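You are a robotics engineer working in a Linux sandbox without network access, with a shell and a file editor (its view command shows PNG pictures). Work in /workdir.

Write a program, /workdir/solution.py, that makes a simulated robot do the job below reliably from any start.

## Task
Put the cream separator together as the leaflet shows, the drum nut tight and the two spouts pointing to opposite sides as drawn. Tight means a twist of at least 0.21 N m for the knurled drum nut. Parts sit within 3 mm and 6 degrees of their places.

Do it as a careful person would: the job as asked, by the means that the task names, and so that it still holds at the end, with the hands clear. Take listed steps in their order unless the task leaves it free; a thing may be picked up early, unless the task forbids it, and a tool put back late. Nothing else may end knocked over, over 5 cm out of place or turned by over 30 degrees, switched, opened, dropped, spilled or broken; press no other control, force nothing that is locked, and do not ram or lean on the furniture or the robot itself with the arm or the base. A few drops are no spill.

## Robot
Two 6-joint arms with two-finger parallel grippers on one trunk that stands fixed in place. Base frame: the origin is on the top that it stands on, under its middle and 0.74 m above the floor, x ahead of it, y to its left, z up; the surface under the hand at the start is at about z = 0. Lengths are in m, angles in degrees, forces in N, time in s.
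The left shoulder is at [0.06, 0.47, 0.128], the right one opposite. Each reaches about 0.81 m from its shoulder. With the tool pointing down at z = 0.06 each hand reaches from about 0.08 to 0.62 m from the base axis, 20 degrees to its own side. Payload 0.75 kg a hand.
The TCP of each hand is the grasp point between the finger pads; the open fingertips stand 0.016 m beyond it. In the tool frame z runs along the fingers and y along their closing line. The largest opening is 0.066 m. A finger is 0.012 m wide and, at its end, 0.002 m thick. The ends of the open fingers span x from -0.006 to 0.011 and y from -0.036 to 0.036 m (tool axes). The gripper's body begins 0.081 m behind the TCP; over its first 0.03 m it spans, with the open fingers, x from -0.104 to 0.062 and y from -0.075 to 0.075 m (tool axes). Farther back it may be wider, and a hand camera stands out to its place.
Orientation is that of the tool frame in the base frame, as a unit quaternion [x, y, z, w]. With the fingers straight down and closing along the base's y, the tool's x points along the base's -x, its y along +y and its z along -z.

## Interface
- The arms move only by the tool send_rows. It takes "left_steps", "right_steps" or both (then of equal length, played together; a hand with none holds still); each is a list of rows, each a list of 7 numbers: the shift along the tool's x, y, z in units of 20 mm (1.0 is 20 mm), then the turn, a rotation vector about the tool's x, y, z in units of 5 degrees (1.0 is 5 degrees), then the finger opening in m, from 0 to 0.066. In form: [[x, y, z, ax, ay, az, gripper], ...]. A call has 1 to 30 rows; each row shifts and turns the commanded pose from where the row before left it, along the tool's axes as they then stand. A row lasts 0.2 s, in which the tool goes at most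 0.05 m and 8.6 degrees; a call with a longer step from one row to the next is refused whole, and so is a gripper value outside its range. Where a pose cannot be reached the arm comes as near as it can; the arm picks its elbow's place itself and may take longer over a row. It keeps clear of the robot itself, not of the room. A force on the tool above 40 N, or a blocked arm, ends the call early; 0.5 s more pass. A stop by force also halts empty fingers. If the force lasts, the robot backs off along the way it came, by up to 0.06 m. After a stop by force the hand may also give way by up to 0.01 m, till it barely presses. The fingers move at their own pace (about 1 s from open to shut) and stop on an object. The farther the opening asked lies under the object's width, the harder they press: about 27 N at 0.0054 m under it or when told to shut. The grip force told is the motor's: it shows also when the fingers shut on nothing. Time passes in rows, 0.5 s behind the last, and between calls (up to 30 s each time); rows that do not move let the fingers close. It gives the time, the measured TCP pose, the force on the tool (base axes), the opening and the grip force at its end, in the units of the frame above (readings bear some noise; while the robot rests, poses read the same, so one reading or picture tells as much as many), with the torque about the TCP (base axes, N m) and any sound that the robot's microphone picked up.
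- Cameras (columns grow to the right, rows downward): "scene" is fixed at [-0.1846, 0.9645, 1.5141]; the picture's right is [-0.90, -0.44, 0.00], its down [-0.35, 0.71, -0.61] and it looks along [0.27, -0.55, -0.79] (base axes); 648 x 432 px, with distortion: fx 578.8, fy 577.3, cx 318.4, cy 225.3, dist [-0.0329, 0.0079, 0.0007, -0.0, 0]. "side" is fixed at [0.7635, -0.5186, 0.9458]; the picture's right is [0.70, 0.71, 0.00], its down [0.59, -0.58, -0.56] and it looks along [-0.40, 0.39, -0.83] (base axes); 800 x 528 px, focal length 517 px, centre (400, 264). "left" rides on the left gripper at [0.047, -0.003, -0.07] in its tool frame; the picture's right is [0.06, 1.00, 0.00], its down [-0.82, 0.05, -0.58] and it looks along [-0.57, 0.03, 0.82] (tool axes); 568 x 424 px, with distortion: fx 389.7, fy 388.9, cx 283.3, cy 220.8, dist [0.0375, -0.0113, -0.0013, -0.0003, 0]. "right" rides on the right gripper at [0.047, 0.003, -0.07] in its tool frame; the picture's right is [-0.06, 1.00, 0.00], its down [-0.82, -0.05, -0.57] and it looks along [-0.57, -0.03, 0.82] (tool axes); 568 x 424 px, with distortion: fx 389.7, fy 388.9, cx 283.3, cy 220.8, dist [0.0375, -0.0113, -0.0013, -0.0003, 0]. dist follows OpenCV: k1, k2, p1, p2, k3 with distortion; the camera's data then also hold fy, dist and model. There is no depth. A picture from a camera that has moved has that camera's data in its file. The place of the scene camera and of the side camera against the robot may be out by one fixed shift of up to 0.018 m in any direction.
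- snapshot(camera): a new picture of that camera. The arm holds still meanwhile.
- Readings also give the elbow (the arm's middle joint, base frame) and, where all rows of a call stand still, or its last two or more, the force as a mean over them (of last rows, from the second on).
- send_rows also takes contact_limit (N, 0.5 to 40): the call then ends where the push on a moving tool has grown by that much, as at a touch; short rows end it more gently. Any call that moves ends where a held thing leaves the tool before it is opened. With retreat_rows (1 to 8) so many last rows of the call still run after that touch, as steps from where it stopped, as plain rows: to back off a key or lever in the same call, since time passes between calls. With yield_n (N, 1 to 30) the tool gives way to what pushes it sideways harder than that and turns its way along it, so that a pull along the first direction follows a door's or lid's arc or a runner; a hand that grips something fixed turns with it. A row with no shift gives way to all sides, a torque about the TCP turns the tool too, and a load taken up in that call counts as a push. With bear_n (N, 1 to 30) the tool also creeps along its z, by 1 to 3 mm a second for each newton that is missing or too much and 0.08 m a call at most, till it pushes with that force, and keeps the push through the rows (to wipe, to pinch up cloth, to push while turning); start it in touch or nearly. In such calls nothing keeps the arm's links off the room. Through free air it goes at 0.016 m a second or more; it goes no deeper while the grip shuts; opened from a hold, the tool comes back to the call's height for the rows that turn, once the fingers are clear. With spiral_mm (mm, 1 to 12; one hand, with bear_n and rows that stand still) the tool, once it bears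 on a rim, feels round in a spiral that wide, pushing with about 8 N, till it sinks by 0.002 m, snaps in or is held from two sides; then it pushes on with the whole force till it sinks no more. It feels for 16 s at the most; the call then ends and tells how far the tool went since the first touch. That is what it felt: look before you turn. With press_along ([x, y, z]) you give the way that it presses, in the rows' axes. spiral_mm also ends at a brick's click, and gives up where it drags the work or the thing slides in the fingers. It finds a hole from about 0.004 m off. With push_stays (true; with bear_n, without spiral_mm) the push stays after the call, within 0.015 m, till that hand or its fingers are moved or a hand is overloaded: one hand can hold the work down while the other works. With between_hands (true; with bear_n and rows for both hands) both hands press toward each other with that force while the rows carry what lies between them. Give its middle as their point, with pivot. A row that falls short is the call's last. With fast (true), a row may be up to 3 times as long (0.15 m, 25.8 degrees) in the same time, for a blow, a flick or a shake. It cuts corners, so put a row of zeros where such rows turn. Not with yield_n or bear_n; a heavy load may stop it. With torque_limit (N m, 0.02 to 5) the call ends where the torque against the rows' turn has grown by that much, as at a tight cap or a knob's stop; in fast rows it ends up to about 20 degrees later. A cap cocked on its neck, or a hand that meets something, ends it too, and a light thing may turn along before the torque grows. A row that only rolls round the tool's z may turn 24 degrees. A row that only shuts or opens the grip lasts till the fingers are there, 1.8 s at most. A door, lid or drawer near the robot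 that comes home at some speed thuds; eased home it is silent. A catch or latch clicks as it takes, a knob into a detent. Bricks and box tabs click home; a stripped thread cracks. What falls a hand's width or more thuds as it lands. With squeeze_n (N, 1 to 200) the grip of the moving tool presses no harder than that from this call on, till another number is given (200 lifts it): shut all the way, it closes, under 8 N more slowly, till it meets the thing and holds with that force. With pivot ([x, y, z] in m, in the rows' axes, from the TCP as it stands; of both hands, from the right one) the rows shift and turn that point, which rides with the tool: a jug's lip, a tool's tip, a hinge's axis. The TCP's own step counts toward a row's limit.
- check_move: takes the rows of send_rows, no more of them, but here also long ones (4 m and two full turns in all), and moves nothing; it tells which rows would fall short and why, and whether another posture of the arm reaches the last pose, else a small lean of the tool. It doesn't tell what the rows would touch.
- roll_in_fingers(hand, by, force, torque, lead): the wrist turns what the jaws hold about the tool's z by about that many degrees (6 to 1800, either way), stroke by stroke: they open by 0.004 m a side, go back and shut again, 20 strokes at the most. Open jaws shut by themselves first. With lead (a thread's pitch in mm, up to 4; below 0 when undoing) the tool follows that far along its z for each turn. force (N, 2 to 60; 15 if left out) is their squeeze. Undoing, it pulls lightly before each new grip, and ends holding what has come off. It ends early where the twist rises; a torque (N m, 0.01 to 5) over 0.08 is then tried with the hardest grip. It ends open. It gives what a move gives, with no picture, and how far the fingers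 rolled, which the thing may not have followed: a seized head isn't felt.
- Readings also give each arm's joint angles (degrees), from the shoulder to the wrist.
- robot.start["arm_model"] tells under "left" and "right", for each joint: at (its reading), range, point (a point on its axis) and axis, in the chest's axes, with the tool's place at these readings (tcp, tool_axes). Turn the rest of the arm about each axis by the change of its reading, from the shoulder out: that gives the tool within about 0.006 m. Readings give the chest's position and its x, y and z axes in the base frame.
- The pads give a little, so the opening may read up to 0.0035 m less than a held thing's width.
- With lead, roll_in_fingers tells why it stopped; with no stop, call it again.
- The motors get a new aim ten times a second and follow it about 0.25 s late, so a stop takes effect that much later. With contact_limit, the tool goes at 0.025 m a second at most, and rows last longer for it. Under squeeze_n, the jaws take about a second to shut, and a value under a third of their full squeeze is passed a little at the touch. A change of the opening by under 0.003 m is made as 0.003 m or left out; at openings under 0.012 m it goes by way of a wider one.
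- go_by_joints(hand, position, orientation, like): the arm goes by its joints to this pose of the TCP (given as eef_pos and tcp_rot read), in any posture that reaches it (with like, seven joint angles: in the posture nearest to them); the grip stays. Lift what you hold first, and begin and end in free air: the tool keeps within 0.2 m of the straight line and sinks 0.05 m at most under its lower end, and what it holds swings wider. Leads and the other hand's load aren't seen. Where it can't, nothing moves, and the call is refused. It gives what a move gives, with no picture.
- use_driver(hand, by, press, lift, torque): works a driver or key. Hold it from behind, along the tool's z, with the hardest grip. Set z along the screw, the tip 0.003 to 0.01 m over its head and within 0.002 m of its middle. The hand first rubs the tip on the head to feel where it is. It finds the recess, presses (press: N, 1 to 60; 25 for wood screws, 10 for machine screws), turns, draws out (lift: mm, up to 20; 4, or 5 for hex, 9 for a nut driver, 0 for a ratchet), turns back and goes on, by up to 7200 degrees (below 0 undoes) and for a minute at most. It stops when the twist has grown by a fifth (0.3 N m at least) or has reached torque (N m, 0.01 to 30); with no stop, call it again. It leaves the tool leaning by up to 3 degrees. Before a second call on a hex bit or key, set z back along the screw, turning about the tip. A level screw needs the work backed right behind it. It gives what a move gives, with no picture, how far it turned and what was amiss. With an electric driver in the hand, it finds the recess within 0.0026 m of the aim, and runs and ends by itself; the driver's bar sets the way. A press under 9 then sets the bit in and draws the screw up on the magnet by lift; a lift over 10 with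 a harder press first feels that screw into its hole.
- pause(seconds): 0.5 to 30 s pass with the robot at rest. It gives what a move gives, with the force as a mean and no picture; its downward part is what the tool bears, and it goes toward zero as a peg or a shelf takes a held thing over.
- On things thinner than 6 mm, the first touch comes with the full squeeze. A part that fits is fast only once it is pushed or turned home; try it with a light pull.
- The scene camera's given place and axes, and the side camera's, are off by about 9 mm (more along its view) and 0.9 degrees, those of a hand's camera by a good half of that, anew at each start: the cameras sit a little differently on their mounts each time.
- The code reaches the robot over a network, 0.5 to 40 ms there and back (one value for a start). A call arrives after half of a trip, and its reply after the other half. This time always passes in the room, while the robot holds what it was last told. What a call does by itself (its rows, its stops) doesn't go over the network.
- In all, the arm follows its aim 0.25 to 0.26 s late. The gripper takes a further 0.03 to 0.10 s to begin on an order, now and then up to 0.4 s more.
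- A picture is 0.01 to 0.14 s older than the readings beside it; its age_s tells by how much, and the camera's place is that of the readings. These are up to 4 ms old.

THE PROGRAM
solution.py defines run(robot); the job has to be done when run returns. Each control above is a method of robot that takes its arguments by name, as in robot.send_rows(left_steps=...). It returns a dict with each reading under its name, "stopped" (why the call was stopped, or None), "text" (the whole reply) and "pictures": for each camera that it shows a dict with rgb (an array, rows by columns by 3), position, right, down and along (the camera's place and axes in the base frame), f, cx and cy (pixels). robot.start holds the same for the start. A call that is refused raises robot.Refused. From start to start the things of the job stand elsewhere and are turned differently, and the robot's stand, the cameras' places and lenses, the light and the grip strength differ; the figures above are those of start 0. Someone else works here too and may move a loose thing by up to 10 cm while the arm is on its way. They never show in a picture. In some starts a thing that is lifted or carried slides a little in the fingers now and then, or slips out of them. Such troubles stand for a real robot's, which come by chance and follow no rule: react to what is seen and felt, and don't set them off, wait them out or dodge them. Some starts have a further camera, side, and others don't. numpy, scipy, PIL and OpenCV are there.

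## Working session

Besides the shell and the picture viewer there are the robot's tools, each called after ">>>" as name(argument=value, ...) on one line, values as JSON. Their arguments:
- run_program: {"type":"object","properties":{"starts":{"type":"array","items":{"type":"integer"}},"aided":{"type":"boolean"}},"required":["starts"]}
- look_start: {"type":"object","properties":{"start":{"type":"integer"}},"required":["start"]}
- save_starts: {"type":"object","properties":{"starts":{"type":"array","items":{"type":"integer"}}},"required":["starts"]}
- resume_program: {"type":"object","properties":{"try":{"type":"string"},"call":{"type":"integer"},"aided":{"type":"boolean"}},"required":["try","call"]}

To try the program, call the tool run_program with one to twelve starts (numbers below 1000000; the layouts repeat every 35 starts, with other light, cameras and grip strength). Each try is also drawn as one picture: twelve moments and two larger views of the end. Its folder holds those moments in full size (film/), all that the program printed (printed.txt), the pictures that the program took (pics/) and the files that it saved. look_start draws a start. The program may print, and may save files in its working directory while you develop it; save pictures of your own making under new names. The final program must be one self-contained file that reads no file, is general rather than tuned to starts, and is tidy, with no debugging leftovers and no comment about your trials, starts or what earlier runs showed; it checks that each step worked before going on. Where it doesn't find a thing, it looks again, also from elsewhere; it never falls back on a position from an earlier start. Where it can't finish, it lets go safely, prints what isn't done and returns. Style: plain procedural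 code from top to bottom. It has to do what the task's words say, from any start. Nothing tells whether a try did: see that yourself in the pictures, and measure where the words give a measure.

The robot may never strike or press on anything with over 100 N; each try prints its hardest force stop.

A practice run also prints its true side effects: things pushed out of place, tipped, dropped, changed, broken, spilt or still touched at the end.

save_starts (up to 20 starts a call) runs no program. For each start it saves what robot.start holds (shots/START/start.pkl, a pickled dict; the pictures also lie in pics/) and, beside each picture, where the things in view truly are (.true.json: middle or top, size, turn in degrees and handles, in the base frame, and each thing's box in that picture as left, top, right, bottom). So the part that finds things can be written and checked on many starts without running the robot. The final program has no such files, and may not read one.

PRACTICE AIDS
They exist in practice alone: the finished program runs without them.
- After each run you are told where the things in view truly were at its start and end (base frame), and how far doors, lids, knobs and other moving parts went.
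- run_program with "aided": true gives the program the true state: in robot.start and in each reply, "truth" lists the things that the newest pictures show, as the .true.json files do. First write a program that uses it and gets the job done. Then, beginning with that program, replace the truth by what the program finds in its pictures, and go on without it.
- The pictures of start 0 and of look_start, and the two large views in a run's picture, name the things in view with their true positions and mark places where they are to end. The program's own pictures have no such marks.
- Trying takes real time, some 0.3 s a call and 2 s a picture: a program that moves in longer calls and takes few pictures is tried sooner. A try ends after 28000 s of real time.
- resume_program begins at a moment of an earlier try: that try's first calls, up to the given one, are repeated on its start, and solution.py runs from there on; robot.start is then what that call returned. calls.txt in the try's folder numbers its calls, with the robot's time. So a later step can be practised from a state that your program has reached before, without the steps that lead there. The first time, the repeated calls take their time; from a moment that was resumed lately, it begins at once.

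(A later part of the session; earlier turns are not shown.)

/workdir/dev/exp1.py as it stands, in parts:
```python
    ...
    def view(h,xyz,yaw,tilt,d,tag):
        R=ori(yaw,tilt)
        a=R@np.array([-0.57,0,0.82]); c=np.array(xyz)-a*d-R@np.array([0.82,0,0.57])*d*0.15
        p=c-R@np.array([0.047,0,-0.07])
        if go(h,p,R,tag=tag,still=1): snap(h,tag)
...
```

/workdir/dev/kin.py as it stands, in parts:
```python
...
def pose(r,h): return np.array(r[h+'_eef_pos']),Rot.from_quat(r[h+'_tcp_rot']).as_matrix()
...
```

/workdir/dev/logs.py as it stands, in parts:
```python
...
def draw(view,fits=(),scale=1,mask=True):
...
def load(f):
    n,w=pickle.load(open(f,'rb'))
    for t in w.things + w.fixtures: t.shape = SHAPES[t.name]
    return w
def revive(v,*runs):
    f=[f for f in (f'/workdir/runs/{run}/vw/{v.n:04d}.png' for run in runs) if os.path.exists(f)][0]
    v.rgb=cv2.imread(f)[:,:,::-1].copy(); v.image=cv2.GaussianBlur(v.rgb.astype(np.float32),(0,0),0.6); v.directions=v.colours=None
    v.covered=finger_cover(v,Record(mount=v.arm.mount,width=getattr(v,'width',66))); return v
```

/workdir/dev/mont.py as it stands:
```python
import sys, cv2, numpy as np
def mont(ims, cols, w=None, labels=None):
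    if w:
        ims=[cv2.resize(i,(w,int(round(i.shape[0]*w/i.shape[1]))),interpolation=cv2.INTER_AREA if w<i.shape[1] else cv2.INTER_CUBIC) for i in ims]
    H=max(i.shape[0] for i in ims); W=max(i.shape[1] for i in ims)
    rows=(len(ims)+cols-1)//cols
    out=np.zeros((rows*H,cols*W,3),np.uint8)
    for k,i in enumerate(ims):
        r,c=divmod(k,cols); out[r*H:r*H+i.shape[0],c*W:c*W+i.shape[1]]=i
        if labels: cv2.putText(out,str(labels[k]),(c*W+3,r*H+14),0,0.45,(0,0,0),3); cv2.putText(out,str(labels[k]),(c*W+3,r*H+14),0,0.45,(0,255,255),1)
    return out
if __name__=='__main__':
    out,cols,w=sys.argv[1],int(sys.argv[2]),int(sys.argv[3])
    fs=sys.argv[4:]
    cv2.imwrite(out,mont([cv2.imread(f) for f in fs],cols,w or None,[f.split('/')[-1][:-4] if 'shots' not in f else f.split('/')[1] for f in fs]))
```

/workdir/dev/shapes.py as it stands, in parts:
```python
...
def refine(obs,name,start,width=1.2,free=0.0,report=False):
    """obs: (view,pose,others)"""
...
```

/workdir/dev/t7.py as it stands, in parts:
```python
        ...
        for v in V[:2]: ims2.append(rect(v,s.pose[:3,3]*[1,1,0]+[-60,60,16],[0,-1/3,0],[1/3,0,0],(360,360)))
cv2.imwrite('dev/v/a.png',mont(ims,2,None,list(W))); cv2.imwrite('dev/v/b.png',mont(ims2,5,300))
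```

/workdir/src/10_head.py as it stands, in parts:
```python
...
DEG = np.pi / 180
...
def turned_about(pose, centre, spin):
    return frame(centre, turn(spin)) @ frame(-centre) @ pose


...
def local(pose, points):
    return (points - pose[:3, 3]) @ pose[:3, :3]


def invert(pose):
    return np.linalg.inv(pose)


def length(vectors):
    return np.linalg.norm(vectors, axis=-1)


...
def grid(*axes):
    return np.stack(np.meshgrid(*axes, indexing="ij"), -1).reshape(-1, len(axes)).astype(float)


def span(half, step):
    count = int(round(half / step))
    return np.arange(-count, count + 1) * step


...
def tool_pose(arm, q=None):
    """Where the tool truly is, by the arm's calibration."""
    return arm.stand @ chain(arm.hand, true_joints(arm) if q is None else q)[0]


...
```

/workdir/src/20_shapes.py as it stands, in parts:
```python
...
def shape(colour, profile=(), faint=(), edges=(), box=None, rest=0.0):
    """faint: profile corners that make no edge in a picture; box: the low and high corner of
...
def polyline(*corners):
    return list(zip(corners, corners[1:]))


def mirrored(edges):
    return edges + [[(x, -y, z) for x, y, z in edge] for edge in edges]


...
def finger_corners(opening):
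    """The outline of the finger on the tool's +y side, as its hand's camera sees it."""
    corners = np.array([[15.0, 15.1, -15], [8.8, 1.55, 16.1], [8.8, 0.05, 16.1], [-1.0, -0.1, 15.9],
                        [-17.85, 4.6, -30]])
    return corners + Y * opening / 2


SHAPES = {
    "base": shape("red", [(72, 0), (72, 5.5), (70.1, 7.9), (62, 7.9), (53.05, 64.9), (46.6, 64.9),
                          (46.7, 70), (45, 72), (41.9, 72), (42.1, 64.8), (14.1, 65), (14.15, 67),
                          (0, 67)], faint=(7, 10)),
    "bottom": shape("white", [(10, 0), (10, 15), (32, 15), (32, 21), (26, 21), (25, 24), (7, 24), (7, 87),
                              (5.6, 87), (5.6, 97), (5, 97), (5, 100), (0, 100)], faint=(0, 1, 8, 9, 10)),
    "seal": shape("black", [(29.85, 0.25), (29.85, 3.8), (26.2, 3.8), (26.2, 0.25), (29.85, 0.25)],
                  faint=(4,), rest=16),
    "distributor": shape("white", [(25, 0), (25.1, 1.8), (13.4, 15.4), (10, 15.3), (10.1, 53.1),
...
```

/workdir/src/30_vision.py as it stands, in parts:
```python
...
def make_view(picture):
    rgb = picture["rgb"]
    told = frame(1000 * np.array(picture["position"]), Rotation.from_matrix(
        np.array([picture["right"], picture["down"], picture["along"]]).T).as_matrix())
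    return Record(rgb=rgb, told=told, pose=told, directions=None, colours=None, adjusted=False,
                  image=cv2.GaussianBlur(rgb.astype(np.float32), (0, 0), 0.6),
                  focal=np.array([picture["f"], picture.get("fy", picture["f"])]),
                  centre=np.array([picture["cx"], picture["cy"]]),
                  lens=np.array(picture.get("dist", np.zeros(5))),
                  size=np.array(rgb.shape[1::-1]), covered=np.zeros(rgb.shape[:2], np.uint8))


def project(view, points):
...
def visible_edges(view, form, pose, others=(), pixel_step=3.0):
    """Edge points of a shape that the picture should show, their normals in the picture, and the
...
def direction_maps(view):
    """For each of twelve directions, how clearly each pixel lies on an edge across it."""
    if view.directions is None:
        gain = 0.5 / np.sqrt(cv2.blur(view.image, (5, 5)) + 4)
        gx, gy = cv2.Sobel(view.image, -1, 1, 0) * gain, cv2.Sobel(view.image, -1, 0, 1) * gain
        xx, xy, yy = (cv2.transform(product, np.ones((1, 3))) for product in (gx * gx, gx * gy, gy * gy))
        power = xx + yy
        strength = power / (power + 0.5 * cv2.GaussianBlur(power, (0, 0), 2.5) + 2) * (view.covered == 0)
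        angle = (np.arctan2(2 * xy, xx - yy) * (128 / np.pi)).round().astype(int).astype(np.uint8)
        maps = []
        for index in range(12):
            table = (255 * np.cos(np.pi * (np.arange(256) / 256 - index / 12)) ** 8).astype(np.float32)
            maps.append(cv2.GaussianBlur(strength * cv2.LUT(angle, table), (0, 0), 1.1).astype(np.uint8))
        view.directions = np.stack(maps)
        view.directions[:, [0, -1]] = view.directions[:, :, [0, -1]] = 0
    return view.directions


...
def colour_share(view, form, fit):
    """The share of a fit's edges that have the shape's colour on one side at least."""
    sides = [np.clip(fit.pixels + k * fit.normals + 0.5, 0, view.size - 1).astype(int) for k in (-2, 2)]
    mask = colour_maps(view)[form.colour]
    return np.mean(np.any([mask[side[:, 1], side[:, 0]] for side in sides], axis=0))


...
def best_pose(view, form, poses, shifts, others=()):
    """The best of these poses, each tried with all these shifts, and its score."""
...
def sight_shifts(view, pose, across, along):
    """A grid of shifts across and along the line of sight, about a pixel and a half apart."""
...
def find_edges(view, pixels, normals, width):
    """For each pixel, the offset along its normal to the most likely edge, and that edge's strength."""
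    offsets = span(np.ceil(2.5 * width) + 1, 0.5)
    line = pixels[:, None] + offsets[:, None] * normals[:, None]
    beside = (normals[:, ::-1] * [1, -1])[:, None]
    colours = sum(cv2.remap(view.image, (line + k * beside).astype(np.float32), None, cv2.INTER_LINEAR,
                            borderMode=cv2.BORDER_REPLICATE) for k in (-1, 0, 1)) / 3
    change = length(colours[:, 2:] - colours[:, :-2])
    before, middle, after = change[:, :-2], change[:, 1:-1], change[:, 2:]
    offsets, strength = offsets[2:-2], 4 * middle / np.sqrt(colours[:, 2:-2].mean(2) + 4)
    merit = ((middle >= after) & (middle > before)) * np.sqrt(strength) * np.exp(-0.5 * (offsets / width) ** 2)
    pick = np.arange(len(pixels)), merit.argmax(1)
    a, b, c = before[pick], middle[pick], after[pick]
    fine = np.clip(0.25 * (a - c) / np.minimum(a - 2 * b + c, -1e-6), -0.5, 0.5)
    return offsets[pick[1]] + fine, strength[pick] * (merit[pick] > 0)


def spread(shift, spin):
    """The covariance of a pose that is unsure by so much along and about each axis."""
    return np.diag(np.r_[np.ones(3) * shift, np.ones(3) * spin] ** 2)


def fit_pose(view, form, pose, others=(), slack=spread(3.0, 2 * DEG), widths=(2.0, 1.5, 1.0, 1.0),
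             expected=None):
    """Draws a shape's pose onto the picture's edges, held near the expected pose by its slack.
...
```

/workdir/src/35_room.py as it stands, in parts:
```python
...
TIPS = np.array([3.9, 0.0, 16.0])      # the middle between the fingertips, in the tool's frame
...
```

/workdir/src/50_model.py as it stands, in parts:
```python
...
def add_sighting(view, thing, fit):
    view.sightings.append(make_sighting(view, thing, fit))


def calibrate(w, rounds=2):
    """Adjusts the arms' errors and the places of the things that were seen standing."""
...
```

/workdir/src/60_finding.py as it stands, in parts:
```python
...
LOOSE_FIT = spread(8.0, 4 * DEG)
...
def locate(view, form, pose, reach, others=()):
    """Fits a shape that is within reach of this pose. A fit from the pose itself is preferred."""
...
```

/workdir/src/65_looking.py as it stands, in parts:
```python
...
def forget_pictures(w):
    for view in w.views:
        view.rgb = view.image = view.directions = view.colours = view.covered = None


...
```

View /workdir/dev/v/m.png

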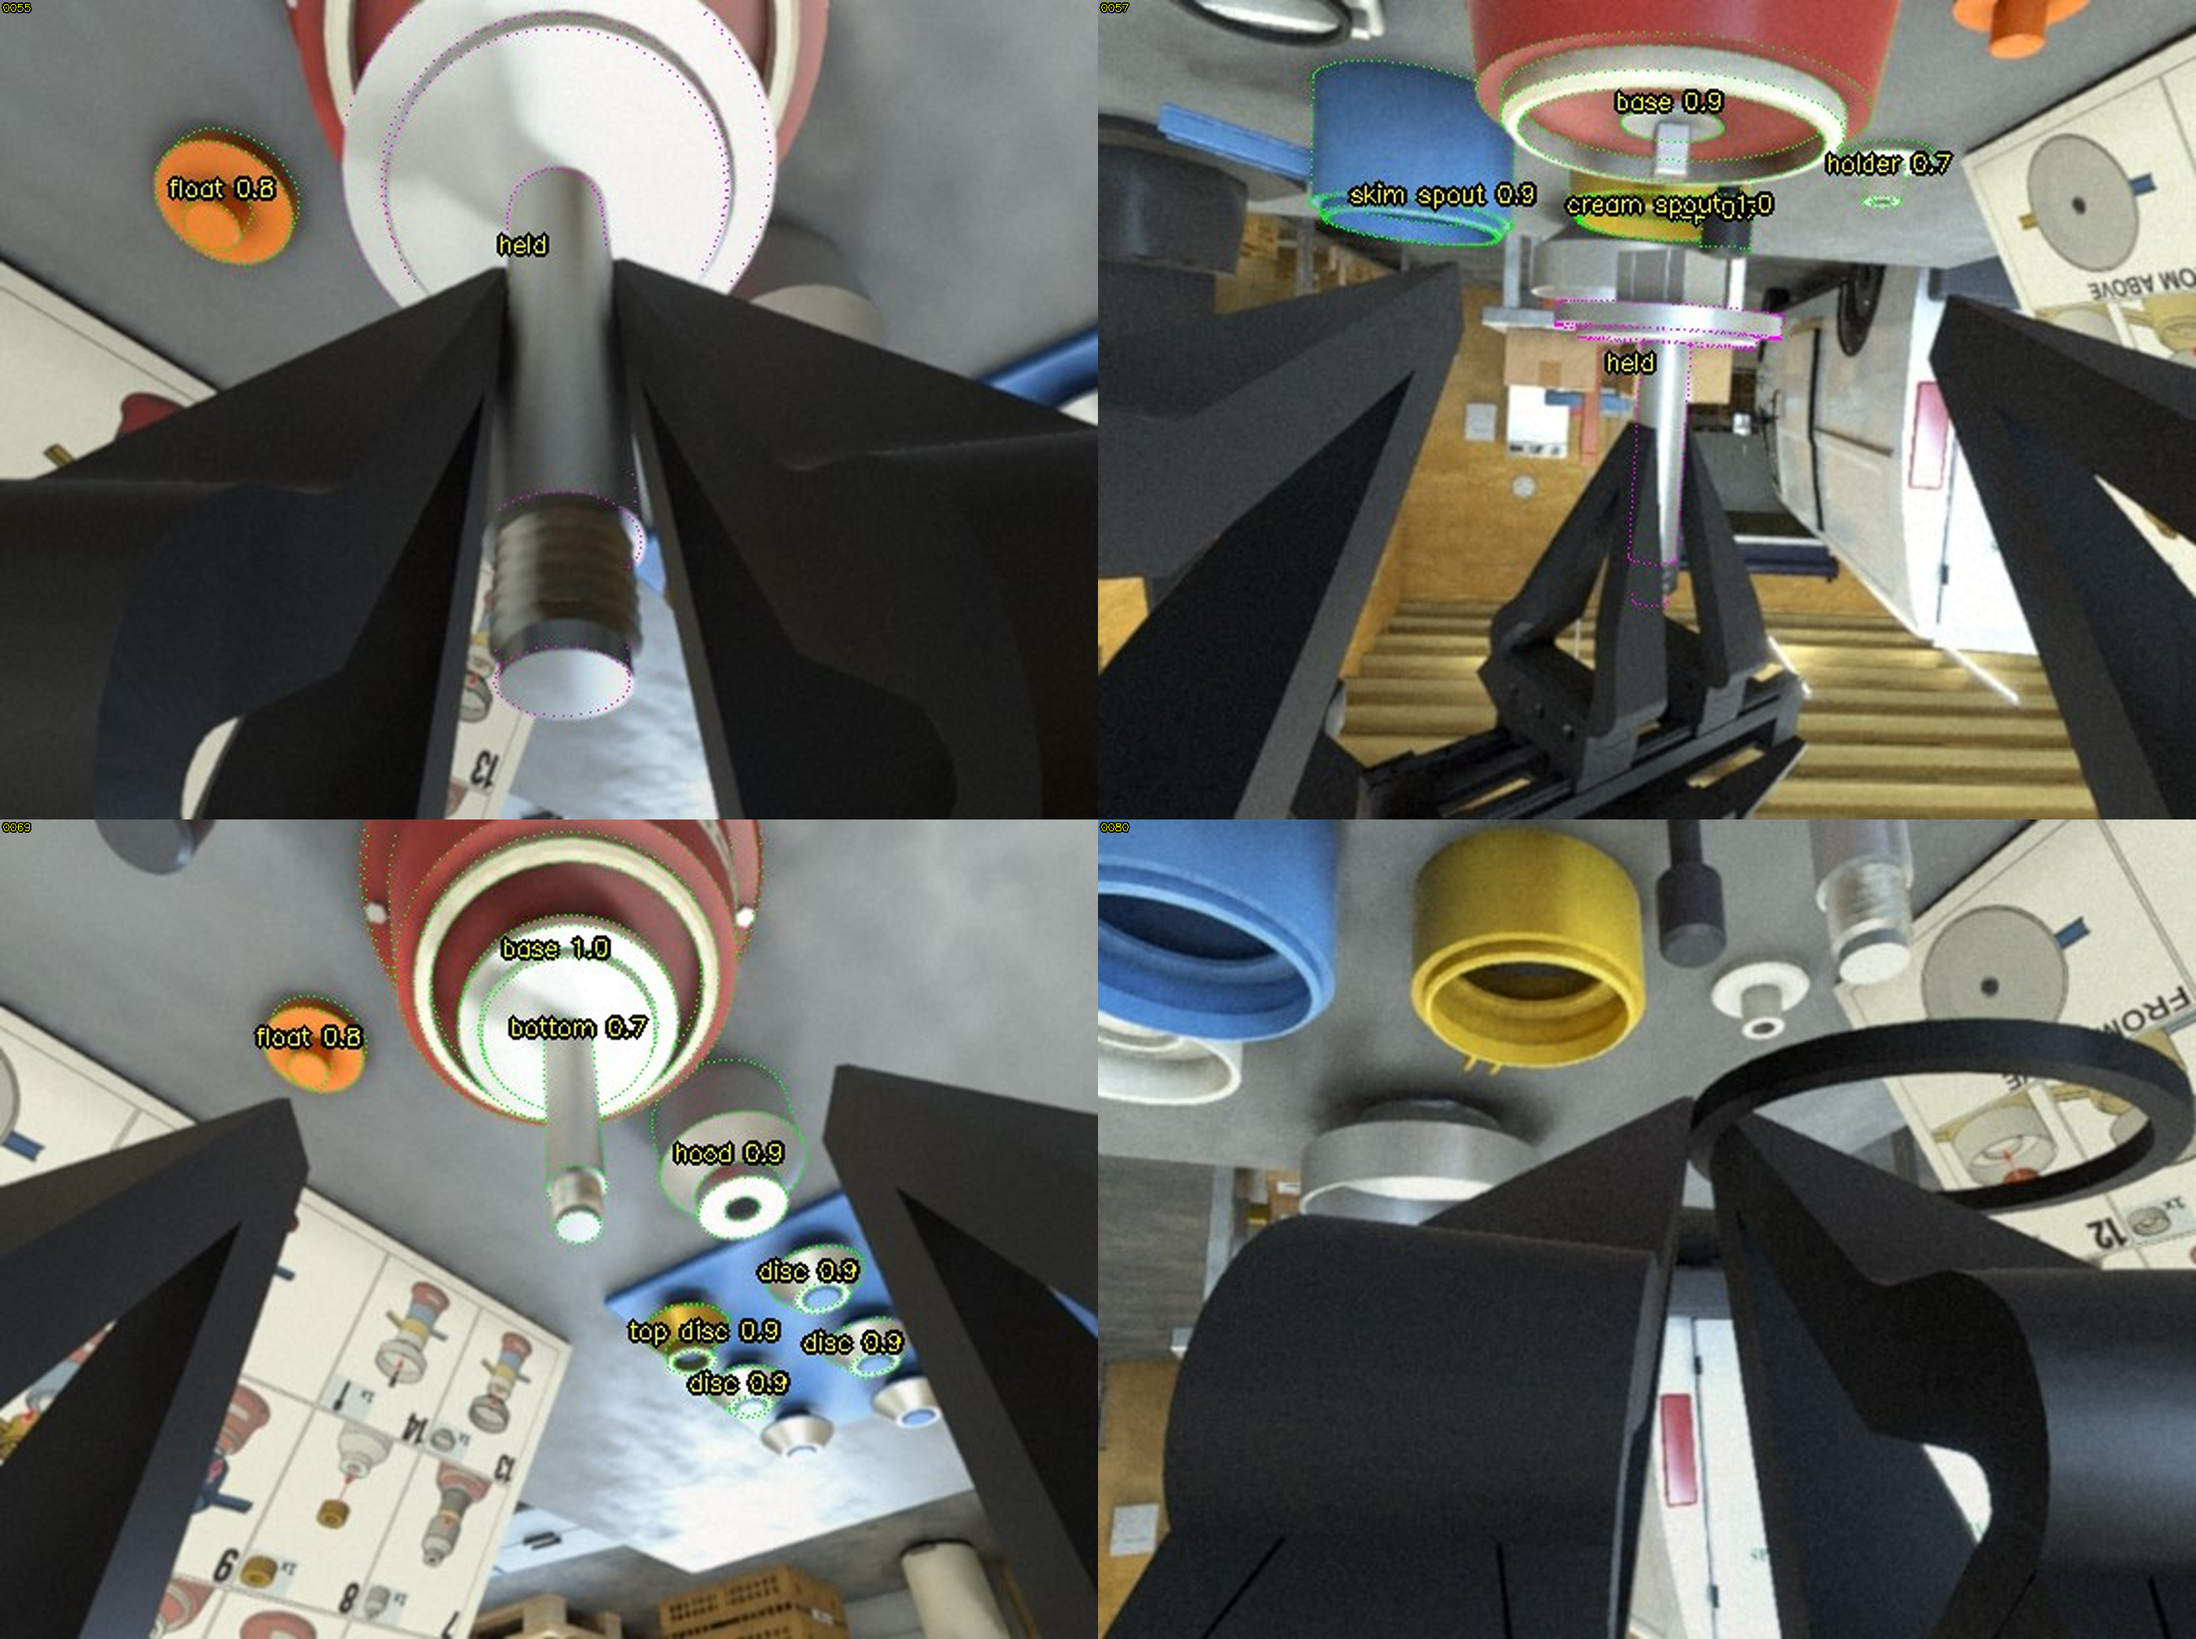

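```bash
cd /workdir && cat > /tmp/a.py <<'E'
import sys; sys.path.insert(0,'/workdir/dev')
from logs import *
w=load('runs/016_start13/ck/0080_end.pkl'); arm=w.working; v=revive(w.views[-1],'016_start13')
form=arm.held.shape; tool=tool_pose(arm); ex=tool@arm.hold
print(arm.hold, invert(w.plan.grip))
swings = grid(span(6, 6), span(20, 4), [0]) * DEG
slid,sc = best_pose(v, form, [tool @ turned_about(arm.hold, TIPS, s) for s in swings], sight_shifts(v, ex, 5, 5))
ims=[]
for p in (ex,slid):
    f=locate(v,form,p,3); print(f.quality,colour_share(v,form,f),(invert(tool)@f.pose)[:3,3],(invert(tool)@f.pose)[:3,2],f.pose[:3,2],sc)
    ims.append(draw(v,[(project(v,visible_edges(v,form,p)[0]),'',(255,0,255)),(f.pixels,'')],3)[200:800,900:])
cv2.imwrite('dev/v/a.png',np.hstack(ims))
E
python /tmp/a.py
```

```text
[[ 0.07  0.74 -0.66  6.36]
 [ 0.99  0.    0.1  27.74]
 [ 0.08 -0.67 -0.74 19.76]
 [ 0.    0.    0.    1.  ]] [[ 0.07  0.74 -0.67  6.56]
 [ 1.    0.    0.1  27.74]
 [ 0.07 -0.67 -0.74 18.95]
 [ 0.    0.    0.    1.  ]]
0.3105263157894737 0.5736842105263158 [ 6.16 21.85 14.37] [-0.68  0.1  -0.73] [ 0.   -0.02  1.  ] 0.33101604278074864
0.4463276836158192 0.8418079096045198 [ 6.52 27.09 10.76] [-0.68  0.02 -0.73] [-0.07 -0.05  1.  ] 0.33101604278074864
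```

View /workdir/dev/v/a.png

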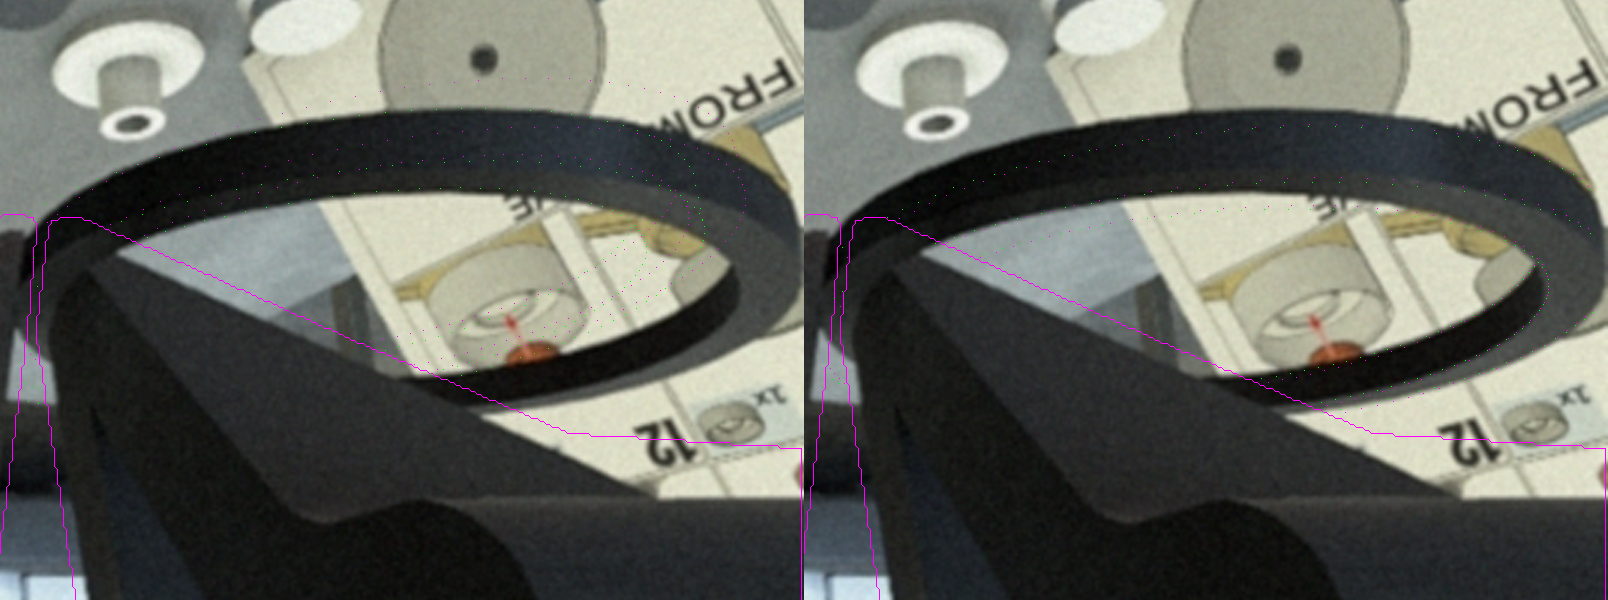

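```bash
cd /workdir && cat >> dev/logs.py <<'E'
def zoom(view,items,scale=3,box=None):
    im=cv2.resize(view.rgb[:,:,::-1],None,fx=scale,fy=scale,interpolation=cv2.INTER_CUBIC)
    im=(255*(im/255.)**0.7).astype(np.uint8)
    for px,col in items:
        for p in px: cv2.circle(im,tuple((((p+.5)*scale-.5)*16).round().astype(int).tolist()),20,col,-1,cv2.LINE_AA,4)
    if box is None:
        a=np.vstack([px for px,_ in items]); box=np.r_[np.maximum(a.min(0)-25,0),a.max(0)+25]
    b=(np.array(box)*scale).astype(int); return im[b[1]:b[3],b[0]:b[2]]
E
cat > /tmp/a.py <<'E'
import sys; sys.path.insert(0,'/workdir/dev')
from logs import *
w=load('runs/016_start13/ck/0080_end.pkl'); arm=w.working; v=revive(w.views[-1],'016_start13')
form=arm.held.shape; tool=tool_pose(arm); ex=tool@arm.hold
swings = grid(span(12, 4), span(12, 4), span(15,5)) * DEG
slid,sc = best_pose(v, form, [tool @ turned_about(arm.hold, TIPS, s) for s in swings], sight_shifts(v, ex, 3, 3))
f=fit_pose(v,form,slid,(),LOOSE_FIT,(4,4,3,3,2,2,1.5,1.5,1,1)); h=invert(tool)@f.pose
print(f.quality,colour_share(v,form,f),h[:3,3],h[:3,2],f.pose[:3,2],sc,'tips in part',local(h,TIPS),local(arm.hold,TIPS))
cv2.imwrite('dev/v/a.png',np.vstack([zoom(v,[(project(v,visible_edges(v,form,ex)[0]),(255,0,255))],5,(280,90,568,230)),zoom(v,[(f.pixels,(0,255,0))],5,(280,90,568,230))]))
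E
python /tmp/a.py
```

```text
0.5819209039548022 0.9378531073446328 [ 8.21 26.06  9.45] [-0.69 -0.01 -0.73] [-0.1  -0.07  0.99] 0.40996539792387543 tips in part [-26.9   -3.84  -1.52] [-28.05   0.6    1.56]
```

View /workdir/dev/v/a.png

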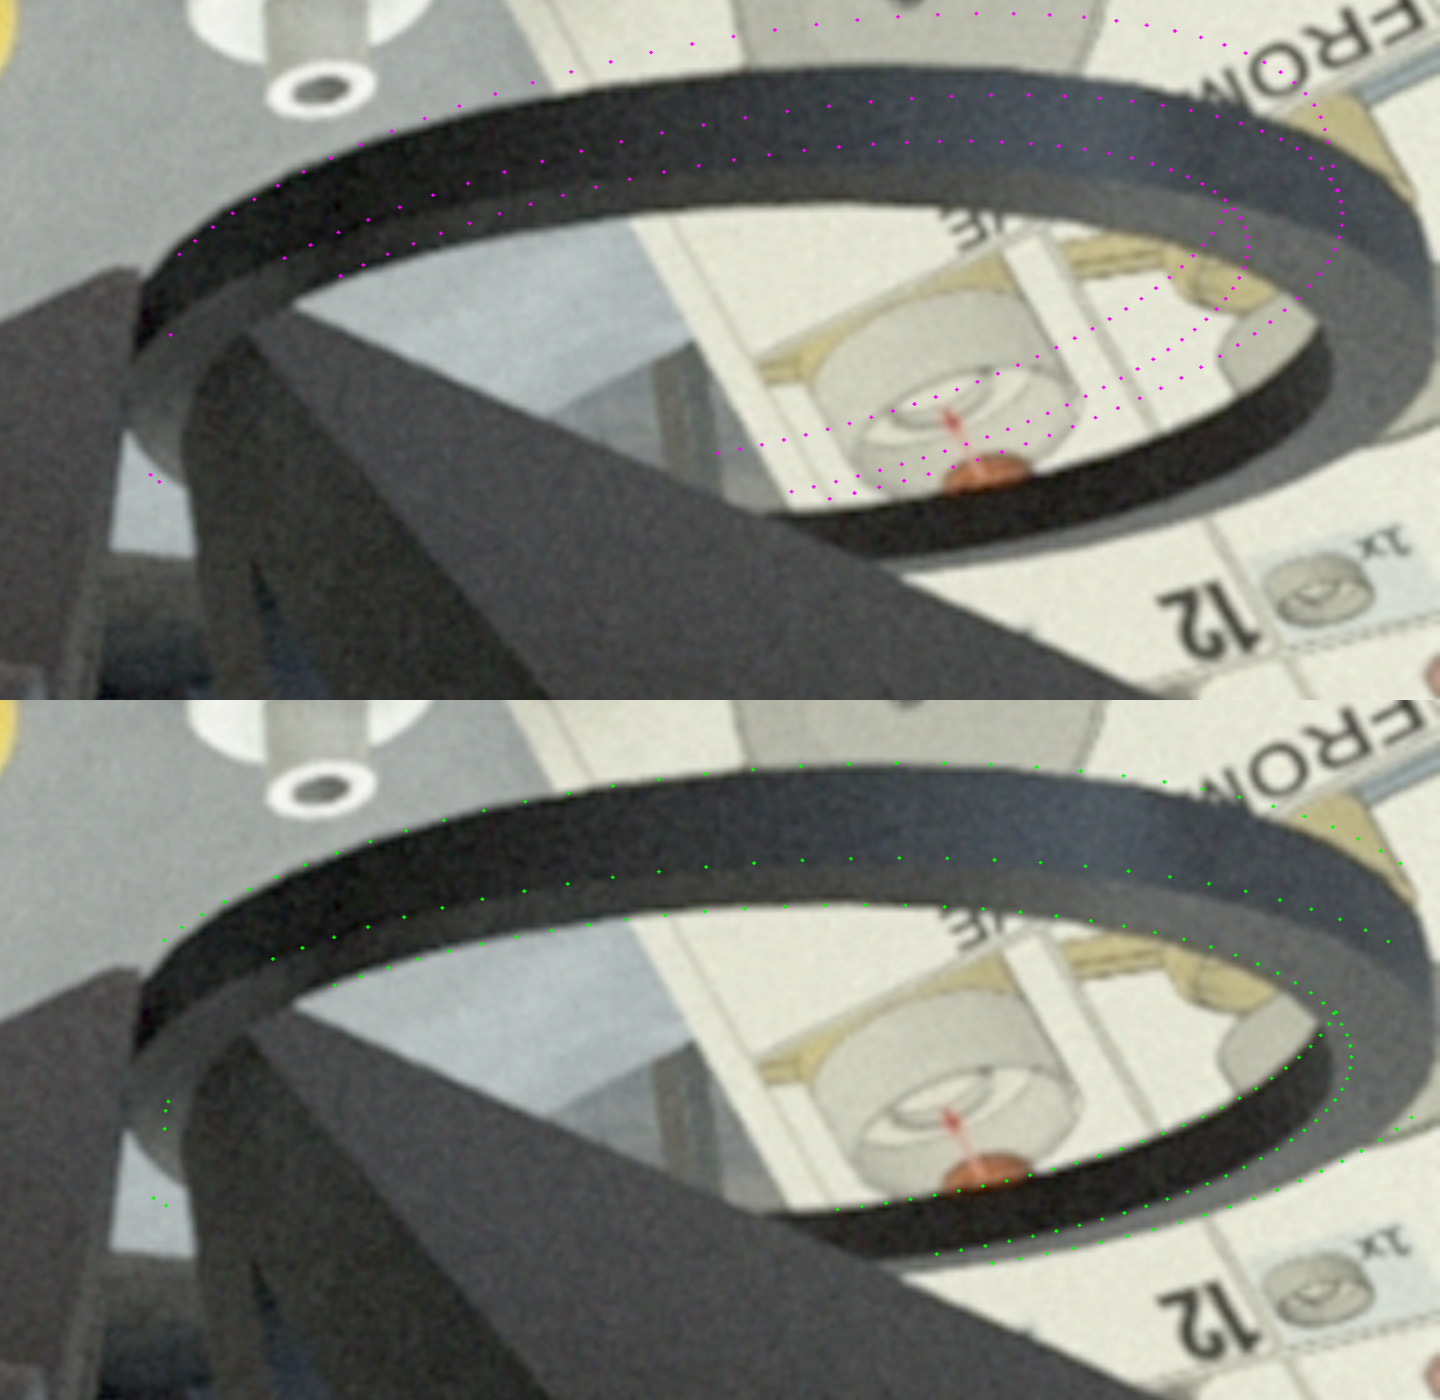

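```bash
cd /workdir && python - <<'E'
import json,glob
S={}
for f in glob.glob('shots/*/*.true.json')+glob.glob('shots/*/pics/*.true.json'):
    j=json.load(open(f))
    for t in (j if isinstance(j,list) else j.get('things',j)):
        if isinstance(t,dict): S.setdefault(t.get('name'),set()).add((tuple(t['size']),t['centre'][2] if 'centre' in t else None))
for k,v in S.items(): print(k,len(v),sorted(v,key=str)[:3])
E
cat > dev/refine.py <<'E'
import sys; sys.path.insert(0,'/workdir/dev')
from shapes import *
import logs
def runs_of(ck,*more):
    w=load(ck); names=[ck.split('/')[1],*more]; keep=[]
    for v in w.views:
        try: revive(v,*names); keep.append(v)
        except IndexError: pass
    w.seen=keep; return w
def go(W,names,rounds=4,far=400):
    start={n:f.profile.copy() for n,f in SHAPES.items()}
    for it in range(rounds):
        for name in names:
            obs=[(v,v.pose@s.pose if s.thing.state=='seated' and name!='base' else s.thing.pose,[s2.thing for s2 in v.sightings if s2 is not s]) for w in W for v in w.seen for s in v.sightings if s.thing.name==name and length(s.pose[:3,3])<far and s.trust>.4 and (s.thing.state!='seated' or name=='base')]
            for k in range(2): refine(obs,name,start[name],1.6 if it<1 else 1.1,report=it==rounds-1 and k==1)
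        for w in W:
            for v in w.seen:
                old=v.sightings; v.sightings=[]
                for s in old:
                    fit=fit_pose(v,s.thing.shape,v.pose@s.pose,[s2.thing for s2 in old if s2 is not s],LOOSE_FIT)
                    if fit and (s.thing.state!='seated' or s.thing.name=='base'): add_sighting(v,s.thing,fit)
            calibrate(w,3)
        print('trust',np.percentile([s.trust for w in W for v in w.views for s in v.sightings],[5,25,50,75]))
if __name__=='__main__':
    W=[runs_of(f) for f in sys.argv[1:]]
    go(W,[n for n in SHAPES if n not in('peg','seal stand','arm foot','pole','leaflet')])
E
time python dev/refine.py runs/016_start0/ck/*end.pkl runs/016_start13/ck/*end.pkl runs/012_start0/ck/0039_survey.pkl
```

```text
drum bottom 1 [((0.064, 0.064, 0.1), 0.05)]
drum seal 1 [((0.06, 0.06, 0.004), 0.018)]
milk distributor 1 [((0.05, 0.05, 0.054), 0.027)]
cone disc 1 [((0.051, 0.051, 0.015), 0.028)]
brass top disc 1 [((0.051, 0.051, 0.023), 0.032)]
drum hood 1 [((0.062, 0.062, 0.062), 0.031)]
skim milk spout 1 [((0.167, 0.102, 0.067), 0.034)]
cream spout 1 [((0.167, 0.102, 0.053), 0.027)]
float chamber 1 [((0.102, 0.102, 0.038), 0.019)]
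trust [0.72 0.9  0.96 0.98]
trust [0.7  0.89 0.96 0.98]
trust [0.67 0.88 0.96 0.98]
base 25 (72.06,-0.00)[830:0.99,16] (72.07,5.69)[1456:0.92,12] (70.22,8.32)[1429:0.63,8] (62.06,7.97)[1098:0.74,10] (53.07,64.93)[2204:0.85,11] (46.45,64.85)[1113:0.84,14] (46.66,69.99)[1914:0.97,22] (44.72,72.24)[2783:0.70,16] (41.79,71.94)[2768:0.96,28] (42.09,64.84)[1463:0.83,11] (12.76,63.93)[318:0.61,20] (14.13,67.02)[1016:0.84,22] (0.00,67.00)[0:0.00,0]
bottom 8 (10.00,0.00)[0:0.00,0] (10.00,15.00)[0:0.00,0] (30.90,14.13)[188:0.47,26] (32.28,20.90)[688:1.00,27] (26.31,21.56)[542:0.73,9] (24.74,23.30)[522:0.72,9] (6.82,23.55)[72:0.90,12] (7.07,87.34)[108:0.78,11] (5.67,87.81)[60:0.72,11] (6.08,97.02)[104:0.59,11] (4.37,97.41)[40:0.68,17] (5.02,100.42)[114:0.97,20] (0.00,100.00)[0:0.00,0]
seal 8 (29.77,0.13)[235:1.00,31] (29.85,4.01)[522:0.85,22] (26.36,4.00)[485:0.85,21] (26.43,0.24)[251:0.98,31] (29.77,0.13)[235:1.00,31]
distributor 8 (23.50,0.00)[26:1.00,18] (25.18,1.66)[356:1.00,17] (13.55,15.69)[170:0.53,6] (9.95,15.18)[86:0.85,11] (10.11,53.02)[138:0.87,17] (10.12,53.08)[138:0.88,17] (6.97,53.94)[96:1.00,32] (7.20,0.00)[0:0.00,0]
disc 33 (24.90,0.00)[48:0.88,25] (25.61,0.99)[1844:0.97,14] (13.89,14.51)[1032:0.94,20] (10.43,14.49)[772:1.00,35] (10.43,14.48)[772:1.00,35] (23.90,-0.07)[14:0.07,7]
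top disc 4 (24.62,0.00)[16:1.00,20] (25.53,0.89)[140:1.00,22] (13.66,13.85)[56:1.00,27] (13.79,22.73)[91:1.00,16] (10.33,22.78)[67:1.00,27] (9.80,13.87)[24:0.75,27] (23.92,-0.01)[7:0.00,15]
hood 15 (31.11,-0.00)[370:0.51,5] (31.14,36.95)[861:0.89,14] (18.03,52.21)[328:0.98,16] (18.14,62.17)[666:1.00,25] (7.21,62.18)[274:1.00,39] (7.90,58.48)[114:0.48,24]
nut 8 (15.91,0.00)[140:0.99,16] (16.09,14.02)[289:1.00,20] (5.93,14.09)[107:1.00,38] (5.86,-0.00)[17:0.29,16]
skim spout 5 (50.87,-0.00)[238:0.72,8] (51.05,60.04)[329:0.93,11] (46.79,60.25)[218:0.84,13] (46.46,65.60)[304:0.76,12] (45.21,67.58)[413:0.72,13] (43.21,67.29)[404:0.93,19] (43.63,55.79)[158:0.70,11] (46.99,54.65)[27:1.00,19] (47.11,38.78)[113:0.48,8] (35.74,37.46)[177:0.91,19] (36.34,35.70)[52:0.92,17]
cream spout 8 (51.03,-0.00)[319:0.93,10] (51.12,45.82)[704:0.96,15] (46.57,45.15)[355:0.79,12] (46.23,50.46)[613:0.71,11] (45.12,53.02)[687:0.60,10] (43.29,52.93)[682:0.98,20] (43.71,41.25)[369:0.72,10] (46.90,41.00)[0:0.00,0] (47.14,24.40)[313:0.76,7] (35.84,22.18)[537:0.92,22] (37.05,19.87)[93:0.87,20]
chamber 6 (50.79,0.00)[178:0.90,16] (51.07,38.81)[508:0.97,24] (46.81,37.28)[534:0.90,11] (47.05,12.07)[369:0.71,7] (22.76,12.53)[18:0.44,24] (24.51,19.82)[362:1.00,14] (21.67,18.22)[331:0.93,11] (21.79,11.52)[181:0.66,10] (0.00,12.00)[0:0.00,0]
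float 20 (19.30,0.00)[320:0.92,11] (20.15,9.35)[677:1.00,19] (7.69,9.12)[137:0.98,16] (8.02,22.61)[259:0.79,12] (0.00,23.00)[0:0.00,0]
bowl 5 (46.50,0.00)[0:0.00,0] (46.50,8.00)[0:0.00,0] (85.91,35.08)[162:0.80,11] (85.89,72.27)[405:1.00,22] (82.10,72.19)[415:0.98,19] (82.23,35.52)[258:0.98,20] (47.91,10.10)[493:0.80,8] (10.98,10.23)[54:0.85,8] (11.01,28.17)[112:0.88,7] (7.08,28.31)[71:0.90,17] (5.89,9.95)[15:0.73,10]
tap 11 (5.22,0.00)[54:1.00,18] (5.39,59.00)[0:0.00,0] (10.81,59.23)[144:0.90,20] (10.96,81.27)[210:0.70,14] (10.98,81.31)[210:0.71,14] (0.00,81.40)[0:0.00,0]
holder 0 (26.00,0.00)[0:0.00,0] (26.10,5.30)[0:0.00,0] (10.90,7.00)[0:0.00,0] (11.10,27.60)[0:0.00,0] (6.10,27.60)[0:0.00,0] (6.00,5.00)[0:0.00,0]
trust [0.66 0.89 0.96 0.98]
real	0m11.318s
user	0m11.281s
sys	0m0.220s
```

```bash
cd /workdir && cat > /tmp/a.py <<'E'
import sys; sys.path.insert(0,'/workdir/dev')
from refine import *
import logs, shapes
g=float(sys.argv[1])
W=[runs_of(f) for f in ('runs/016_start0/ck/0068_end.pkl','runs/016_start13/ck/0080_end.pkl','runs/012_start0/ck/0039_survey.pkl')]
for w in W:
    for v in w.seen: v.image=cv2.GaussianBlur((160*(v.rgb/160.)**g).astype(np.float32),(0,0),0.6)
SHAPES['seal'].profile[:]=[(30,0),(30,4),(26,4),(26,0),(30,0)]
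go(W,['seal','hood','disc','nut','tap','bowl','bottom'],3)
E
for g in 1 1.5 2.2; do python /tmp/a.py $g | grep -v trust | sed 's/\[[^]]*\]//g'; echo; done
```

```text
seal 8 (29.78,-0.00) (29.87,3.87) (26.36,3.86) (26.51,0.00) (29.78,-0.00)
hood 15 (31.13,-0.00) (31.16,37.02) (18.04,52.29) (18.15,62.25) (7.21,62.26) (7.94,58.51)
disc 33 (25.02,0.00) (25.63,1.01) (13.90,14.55) (10.44,14.54) (10.44,14.52) (23.99,0.03)
nut 8 (15.92,0.00) (16.10,14.01) (5.94,14.08) (5.86,-0.00)
tap 11 (5.22,0.00) (5.39,59.00) (10.81,59.26) (10.97,81.33) (10.99,81.36) (0.00,81.40)
bowl 5 (46.50,0.00) (46.50,8.00) (85.95,35.06) (85.94,72.29) (82.14,72.20) (82.26,35.54) (47.94,10.10) (10.98,10.23) (11.02,28.17) (7.09,28.31) (5.89,9.95)
bottom 8 (10.00,0.00) (10.00,15.00) (31.01,14.21) (32.29,20.90) (26.31,21.53) (24.75,23.30) (6.83,23.55) (7.08,87.36) (5.67,87.81) (6.05,97.02) (4.37,97.30) (5.02,100.45) (0.00,100.00)

seal 8 (29.89,-0.00) (29.91,3.94) (26.37,3.95) (26.41,0.00) (29.89,-0.00)
hood 15 (31.15,-0.00) (31.15,37.05) (18.06,52.25) (18.12,62.25) (7.32,62.25) (8.21,58.31)
disc 32 (24.88,0.00) (25.62,1.08) (13.88,14.52) (10.48,14.52) (10.48,14.50) (24.00,-0.03)
nut 8 (16.03,0.00) (16.05,14.09) (6.11,14.10) (5.77,-0.00)
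tap 11 (5.29,0.00) (5.49,59.00) (10.90,59.29) (11.01,81.42) (11.01,81.45) (0.00,81.40)
bowl 5 (46.50,0.00) (46.50,8.00) (85.96,35.13) (85.91,72.30) (82.21,72.24) (82.24,35.50) (47.92,10.17) (10.98,10.14) (10.99,28.17) (7.16,28.27) (5.89,9.96)
bottom 8 (10.00,0.00) (10.00,15.00) (30.88,14.18) (32.23,20.92) (26.36,21.60) (24.73,23.32) (6.87,23.50) (7.08,87.34) (5.73,87.84) (6.06,97.02) (4.44,97.34) (4.98,100.42) (0.00,100.00)

seal 8 (30.00,0.00) (29.95,4.05) (26.37,4.07) (26.30,-0.00) (30.00,0.00)
hood 15 (31.16,-0.00) (31.13,37.09) (18.07,52.19) (18.06,62.26) (7.43,62.24) (8.35,58.29)
disc 32 (24.81,0.00) (25.62,1.16) (13.85,14.49) (10.53,14.50) (10.53,14.48) (24.00,-0.05)
nut 8 (16.18,-0.00) (15.97,14.13) (6.28,14.11) (5.73,-0.00)
tap 12 (5.39,0.00) (5.58,59.00) (11.00,59.32) (11.04,81.56) (11.03,81.59) (0.00,81.40)
bowl 5 (46.50,0.00) (46.50,8.00) (85.93,35.09) (85.88,72.32) (82.30,72.29) (82.24,35.41) (47.90,10.25) (10.98,10.04) (10.97,28.16) (7.24,28.22) (5.93,9.96)
bottom 8 (10.00,0.00) (10.00,15.00) (30.69,14.13) (32.14,20.94) (26.39,21.59) (24.70,23.35) (6.94,23.52) (7.08,87.31) (5.81,87.91) (6.04,96.96) (4.46,97.26) (4.93,100.40) (0.00,100.00)
```

```bash
cd /workdir && python - <<'E'
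import re
def sub(f,a,b,c=1):
    s=open(f).read(); assert s.count(a)>=1,(f,a); open(f,'w').write(s.replace(a,b) if c==0 else s.replace(a,b,c))
sub('src/30_vision.py','''                  image=cv2.GaussianBlur(rgb.astype(np.float32), (0, 0), 0.6),''','''                  light=cv2.GaussianBlur((rgb / np.float32(255)) ** 2.2, (0, 0), 0.6),''')
sub('src/30_vision.py','''        gain = 0.5 / np.sqrt(cv2.blur(view.image, (5, 5)) + 4)
        gx, gy = cv2.Sobel(view.image, -1, 1, 0) * gain, cv2.Sobel(view.image, -1, 0, 1) * gain
''','''        image = cv2.GaussianBlur(view.rgb.astype(np.float32), (0, 0), 0.6)
        gain = 0.5 / np.sqrt(cv2.blur(image, (5, 5)) + 4)
        gx, gy = cv2.Sobel(image, -1, 1, 0) * gain, cv2.Sobel(image, -1, 0, 1) * gain
''')
sub('src/30_vision.py','cv2.remap(view.image,','cv2.remap(view.light,')
sub('src/30_vision.py','4 * middle / np.sqrt(colours[:, 2:-2].mean(2) + 4)','30 * middle / (colours[:, 2:-2].mean(2) + 0.002) ** 0.77')
sub('src/65_looking.py','view.rgb = view.image =','view.rgb = view.light =')
sub('dev/logs.py','v.image=cv2.GaussianBlur(v.rgb.astype(np.float32),(0,0),0.6)','v.light=cv2.GaussianBlur((v.rgb/np.float32(255))**2.2,(0,0),0.6)')
sub('src/20_shapes.py','[(29.85, 0.25), (29.85, 3.8), (26.2, 3.8), (26.2, 0.25), (29.85, 0.25)],\n                  faint','[(30, 0), (30, 4), (26.3, 4), (26.3, 0), (30, 0)], faint')
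E
cat > /tmp/a.py <<'E'
import sys; sys.path.insert(0,'/workdir/dev')
from refine import *
W=[runs_of(f) for f in ('runs/016_start0/ck/0068_end.pkl','runs/016_start13/ck/0080_end.pkl','runs/012_start0/ck/0039_survey.pkl')]
# fingers under linear light
for w in W:
    for h,a in w.arms.items():
        r=[]
        for v in [v for v in w.seen if v.arm is a and getattr(v,'width',66)>65][:6]:
            u=Record(**vars(v)); u.pose=a.seen_mount; u.covered=0*v.covered
            f=fit_pose(u,shape('black',edges=mirrored(polyline(*finger_corners(66)))),np.eye(4),slack=spread(5.0,0.4*DEG),widths=(2,2,1.5,1,1,1)); r.append(np.r_[f.pose[:3,3],f.quality])
        print(h,np.mean(r,0),np.std(r,0),a.errors[11:14])
go(W,[n for n in SHAPES if n not in('peg','seal stand','arm foot','pole','leaflet')],3,480)
E
python /tmp/a.py
```

```text
left [-0.03 -0.01  0.18  0.99] [0.   0.   0.01 0.01] [ 0.1   0.08 -0.  ]
right [-0.08 -0.04  0.35  0.98] [0.   0.01 0.01 0.02] [ 0.07 -0.   -0.12]
left [-0.07  0.02  0.42  0.98] [0.   0.01 0.01 0.02] [-0.1   0.05  0.01]
right [-0.07 -0.02  0.36  0.98] [0.   0.01 0.01 0.02] [-0.22 -0.06 -0.05]
left [-0.04 -0.02  0.26  0.99] [0.   0.   0.01 0.01] [0.05 0.04 0.01]
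right [-0.11 -0.06  0.52  0.98] [0.   0.   0.01 0.01] [ 0.07  0.05 -0.15]
trust [0.68 0.92 0.97 0.98]
trust [0.62 0.93 0.97 0.98]
base 25 (72.20,-0.00)[851:0.94,13] (72.11,6.01)[1470:0.95,13] (70.20,8.21)[1430:0.59,7] (62.14,7.91)[1098:0.73,9] (53.08,65.00)[2216:0.85,12] (46.40,64.83)[1114:0.76,13] (46.57,69.98)[1892:0.97,20] (44.70,72.22)[2783:0.73,15] (41.97,71.98)[2768:0.96,25] (42.31,64.65)[1460:0.75,10] (14.02,64.78)[484:0.65,16] (14.01,67.06)[1005:0.83,20] (0.00,67.00)[0:0.00,0]
bottom 11 (10.00,0.00)[0:0.00,0] (10.00,15.00)[0:0.00,0] (30.35,13.89)[206:0.50,24] (32.10,20.93)[860:1.00,25] (26.33,21.52)[682:0.73,9] (24.67,23.38)[650:0.73,9] (6.92,23.52)[92:0.90,13] (7.09,87.25)[138:0.75,11] (5.77,87.91)[82:0.76,12] (6.03,96.90)[130:0.58,11] (4.32,97.22)[52:0.62,17] (4.91,100.34)[143:0.97,19] (0.00,100.00)[0:0.00,0]
seal 12 (29.98,0.00)[339:0.98,25] (29.93,4.03)[733:0.77,21] (26.35,4.07)[672:0.71,20] (26.28,0.00)[347:0.96,25] (29.98,0.00)[338:0.98,25]
distributor 10 (23.52,0.00)[38:0.87,17] (25.06,1.72)[432:1.00,17] (13.53,15.58)[209:0.53,6] (10.06,15.18)[104:0.85,11] (10.05,53.04)[176:0.90,16] (10.05,53.08)[176:0.91,16] (7.16,53.81)[125:1.00,27] (7.20,0.00)[0:0.00,0]
disc 51 (24.29,0.00)[188:0.95,22] (25.59,1.05)[2377:0.96,13] (13.85,14.40)[1432:0.92,18] (10.51,14.37)[1085:0.94,26] (11.18,13.56)[131:0.83,13] (24.09,-0.26)[104:0.30,10]
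top disc 13 (24.28,0.00)[124:0.72,22] (25.55,1.07)[400:0.83,20] (13.91,14.00)[165:0.93,18] (13.79,22.70)[308:0.84,19] (10.26,22.84)[226:0.99,26] (9.67,13.97)[44:0.70,22] (23.75,-0.22)[9:0.22,15]
hood 15 (31.12,-0.00)[371:0.52,5] (31.10,37.03)[869:0.89,14] (18.05,52.11)[330:0.98,16] (18.04,62.18)[661:1.00,22] (7.42,62.16)[284:1.00,30] (8.31,58.24)[113:0.40,20]
nut 13 (16.18,-0.00)[218:0.98,14] (15.94,14.08)[436:1.00,18] (6.27,14.05)[172:1.00,29] (6.03,-0.00)[29:0.41,14]
skim spout 11 (50.95,-0.00)[403:0.78,9] (50.92,60.07)[600:0.91,11] (46.87,60.16)[441:0.90,14] (46.35,65.60)[547:0.81,14] (45.05,67.69)[858:0.77,17] (43.27,67.10)[782:0.93,21] (43.65,56.00)[333:0.83,12] (46.94,55.19)[33:0.58,16] (47.04,38.88)[225:0.64,10] (35.83,38.81)[266:0.86,15] (36.54,35.92)[146:0.84,19]
cream spout 11 (51.04,-0.00)[387:0.94,10] (51.01,45.70)[811:0.95,15] (46.71,45.59)[461:0.72,12] (46.21,50.89)[681:0.73,12] (45.14,53.27)[857:0.63,13] (43.36,52.90)[849:0.97,20] (43.72,41.44)[447:0.72,11] (46.90,41.00)[0:0.00,0] (47.26,24.15)[352:0.65,7] (36.00,23.52)[569:0.81,20] (37.63,19.49)[180:0.45,20]
chamber 6 (50.60,0.00)[178:0.81,15] (50.90,38.85)[510:0.99,23] (46.83,37.27)[534:0.88,11] (47.11,11.90)[367:0.69,7] (22.80,12.44)[26:0.50,21] (24.42,19.94)[362:1.00,14] (21.71,18.42)[332:0.94,11] (21.85,11.32)[177:0.63,10] (0.00,12.00)[0:0.00,0]
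float 22 (19.52,0.00)[367:0.79,10] (19.99,9.47)[727:1.00,21] (7.87,9.28)[159:0.99,16] (7.84,22.68)[282:0.80,13] (0.00,23.00)[0:0.00,0]
bowl 9 (46.50,0.00)[0:0.00,0] (46.50,8.00)[0:0.00,0] (85.88,35.28)[338:0.84,12] (85.82,72.35)[674:1.00,21] (82.26,72.30)[685:0.97,17] (82.19,35.43)[385:0.97,19] (47.85,10.35)[697:0.79,8] (10.97,10.12)[81:0.85,8] (10.95,28.28)[164:0.92,9] (6.78,27.52)[97:0.61,19] (5.96,9.97)[15:0.47,7]
tap 16 (5.38,0.00)[61:0.95,15] (5.58,59.00)[0:0.00,0] (10.98,59.38)[196:0.92,18] (11.03,81.60)[321:0.68,14] (11.02,81.62)[321:0.68,14] (0.00,81.40)[0:0.00,0]
holder 3 (25.12,0.00)[53:0.09,16] (25.92,5.49)[109:1.00,22] (10.70,7.09)[28:0.96,13] (11.02,27.74)[55:0.84,16] (6.26,27.63)[34:1.00,28] (6.00,5.00)[0:0.00,0]
trust [0.7  0.94 0.97 0.99]
```

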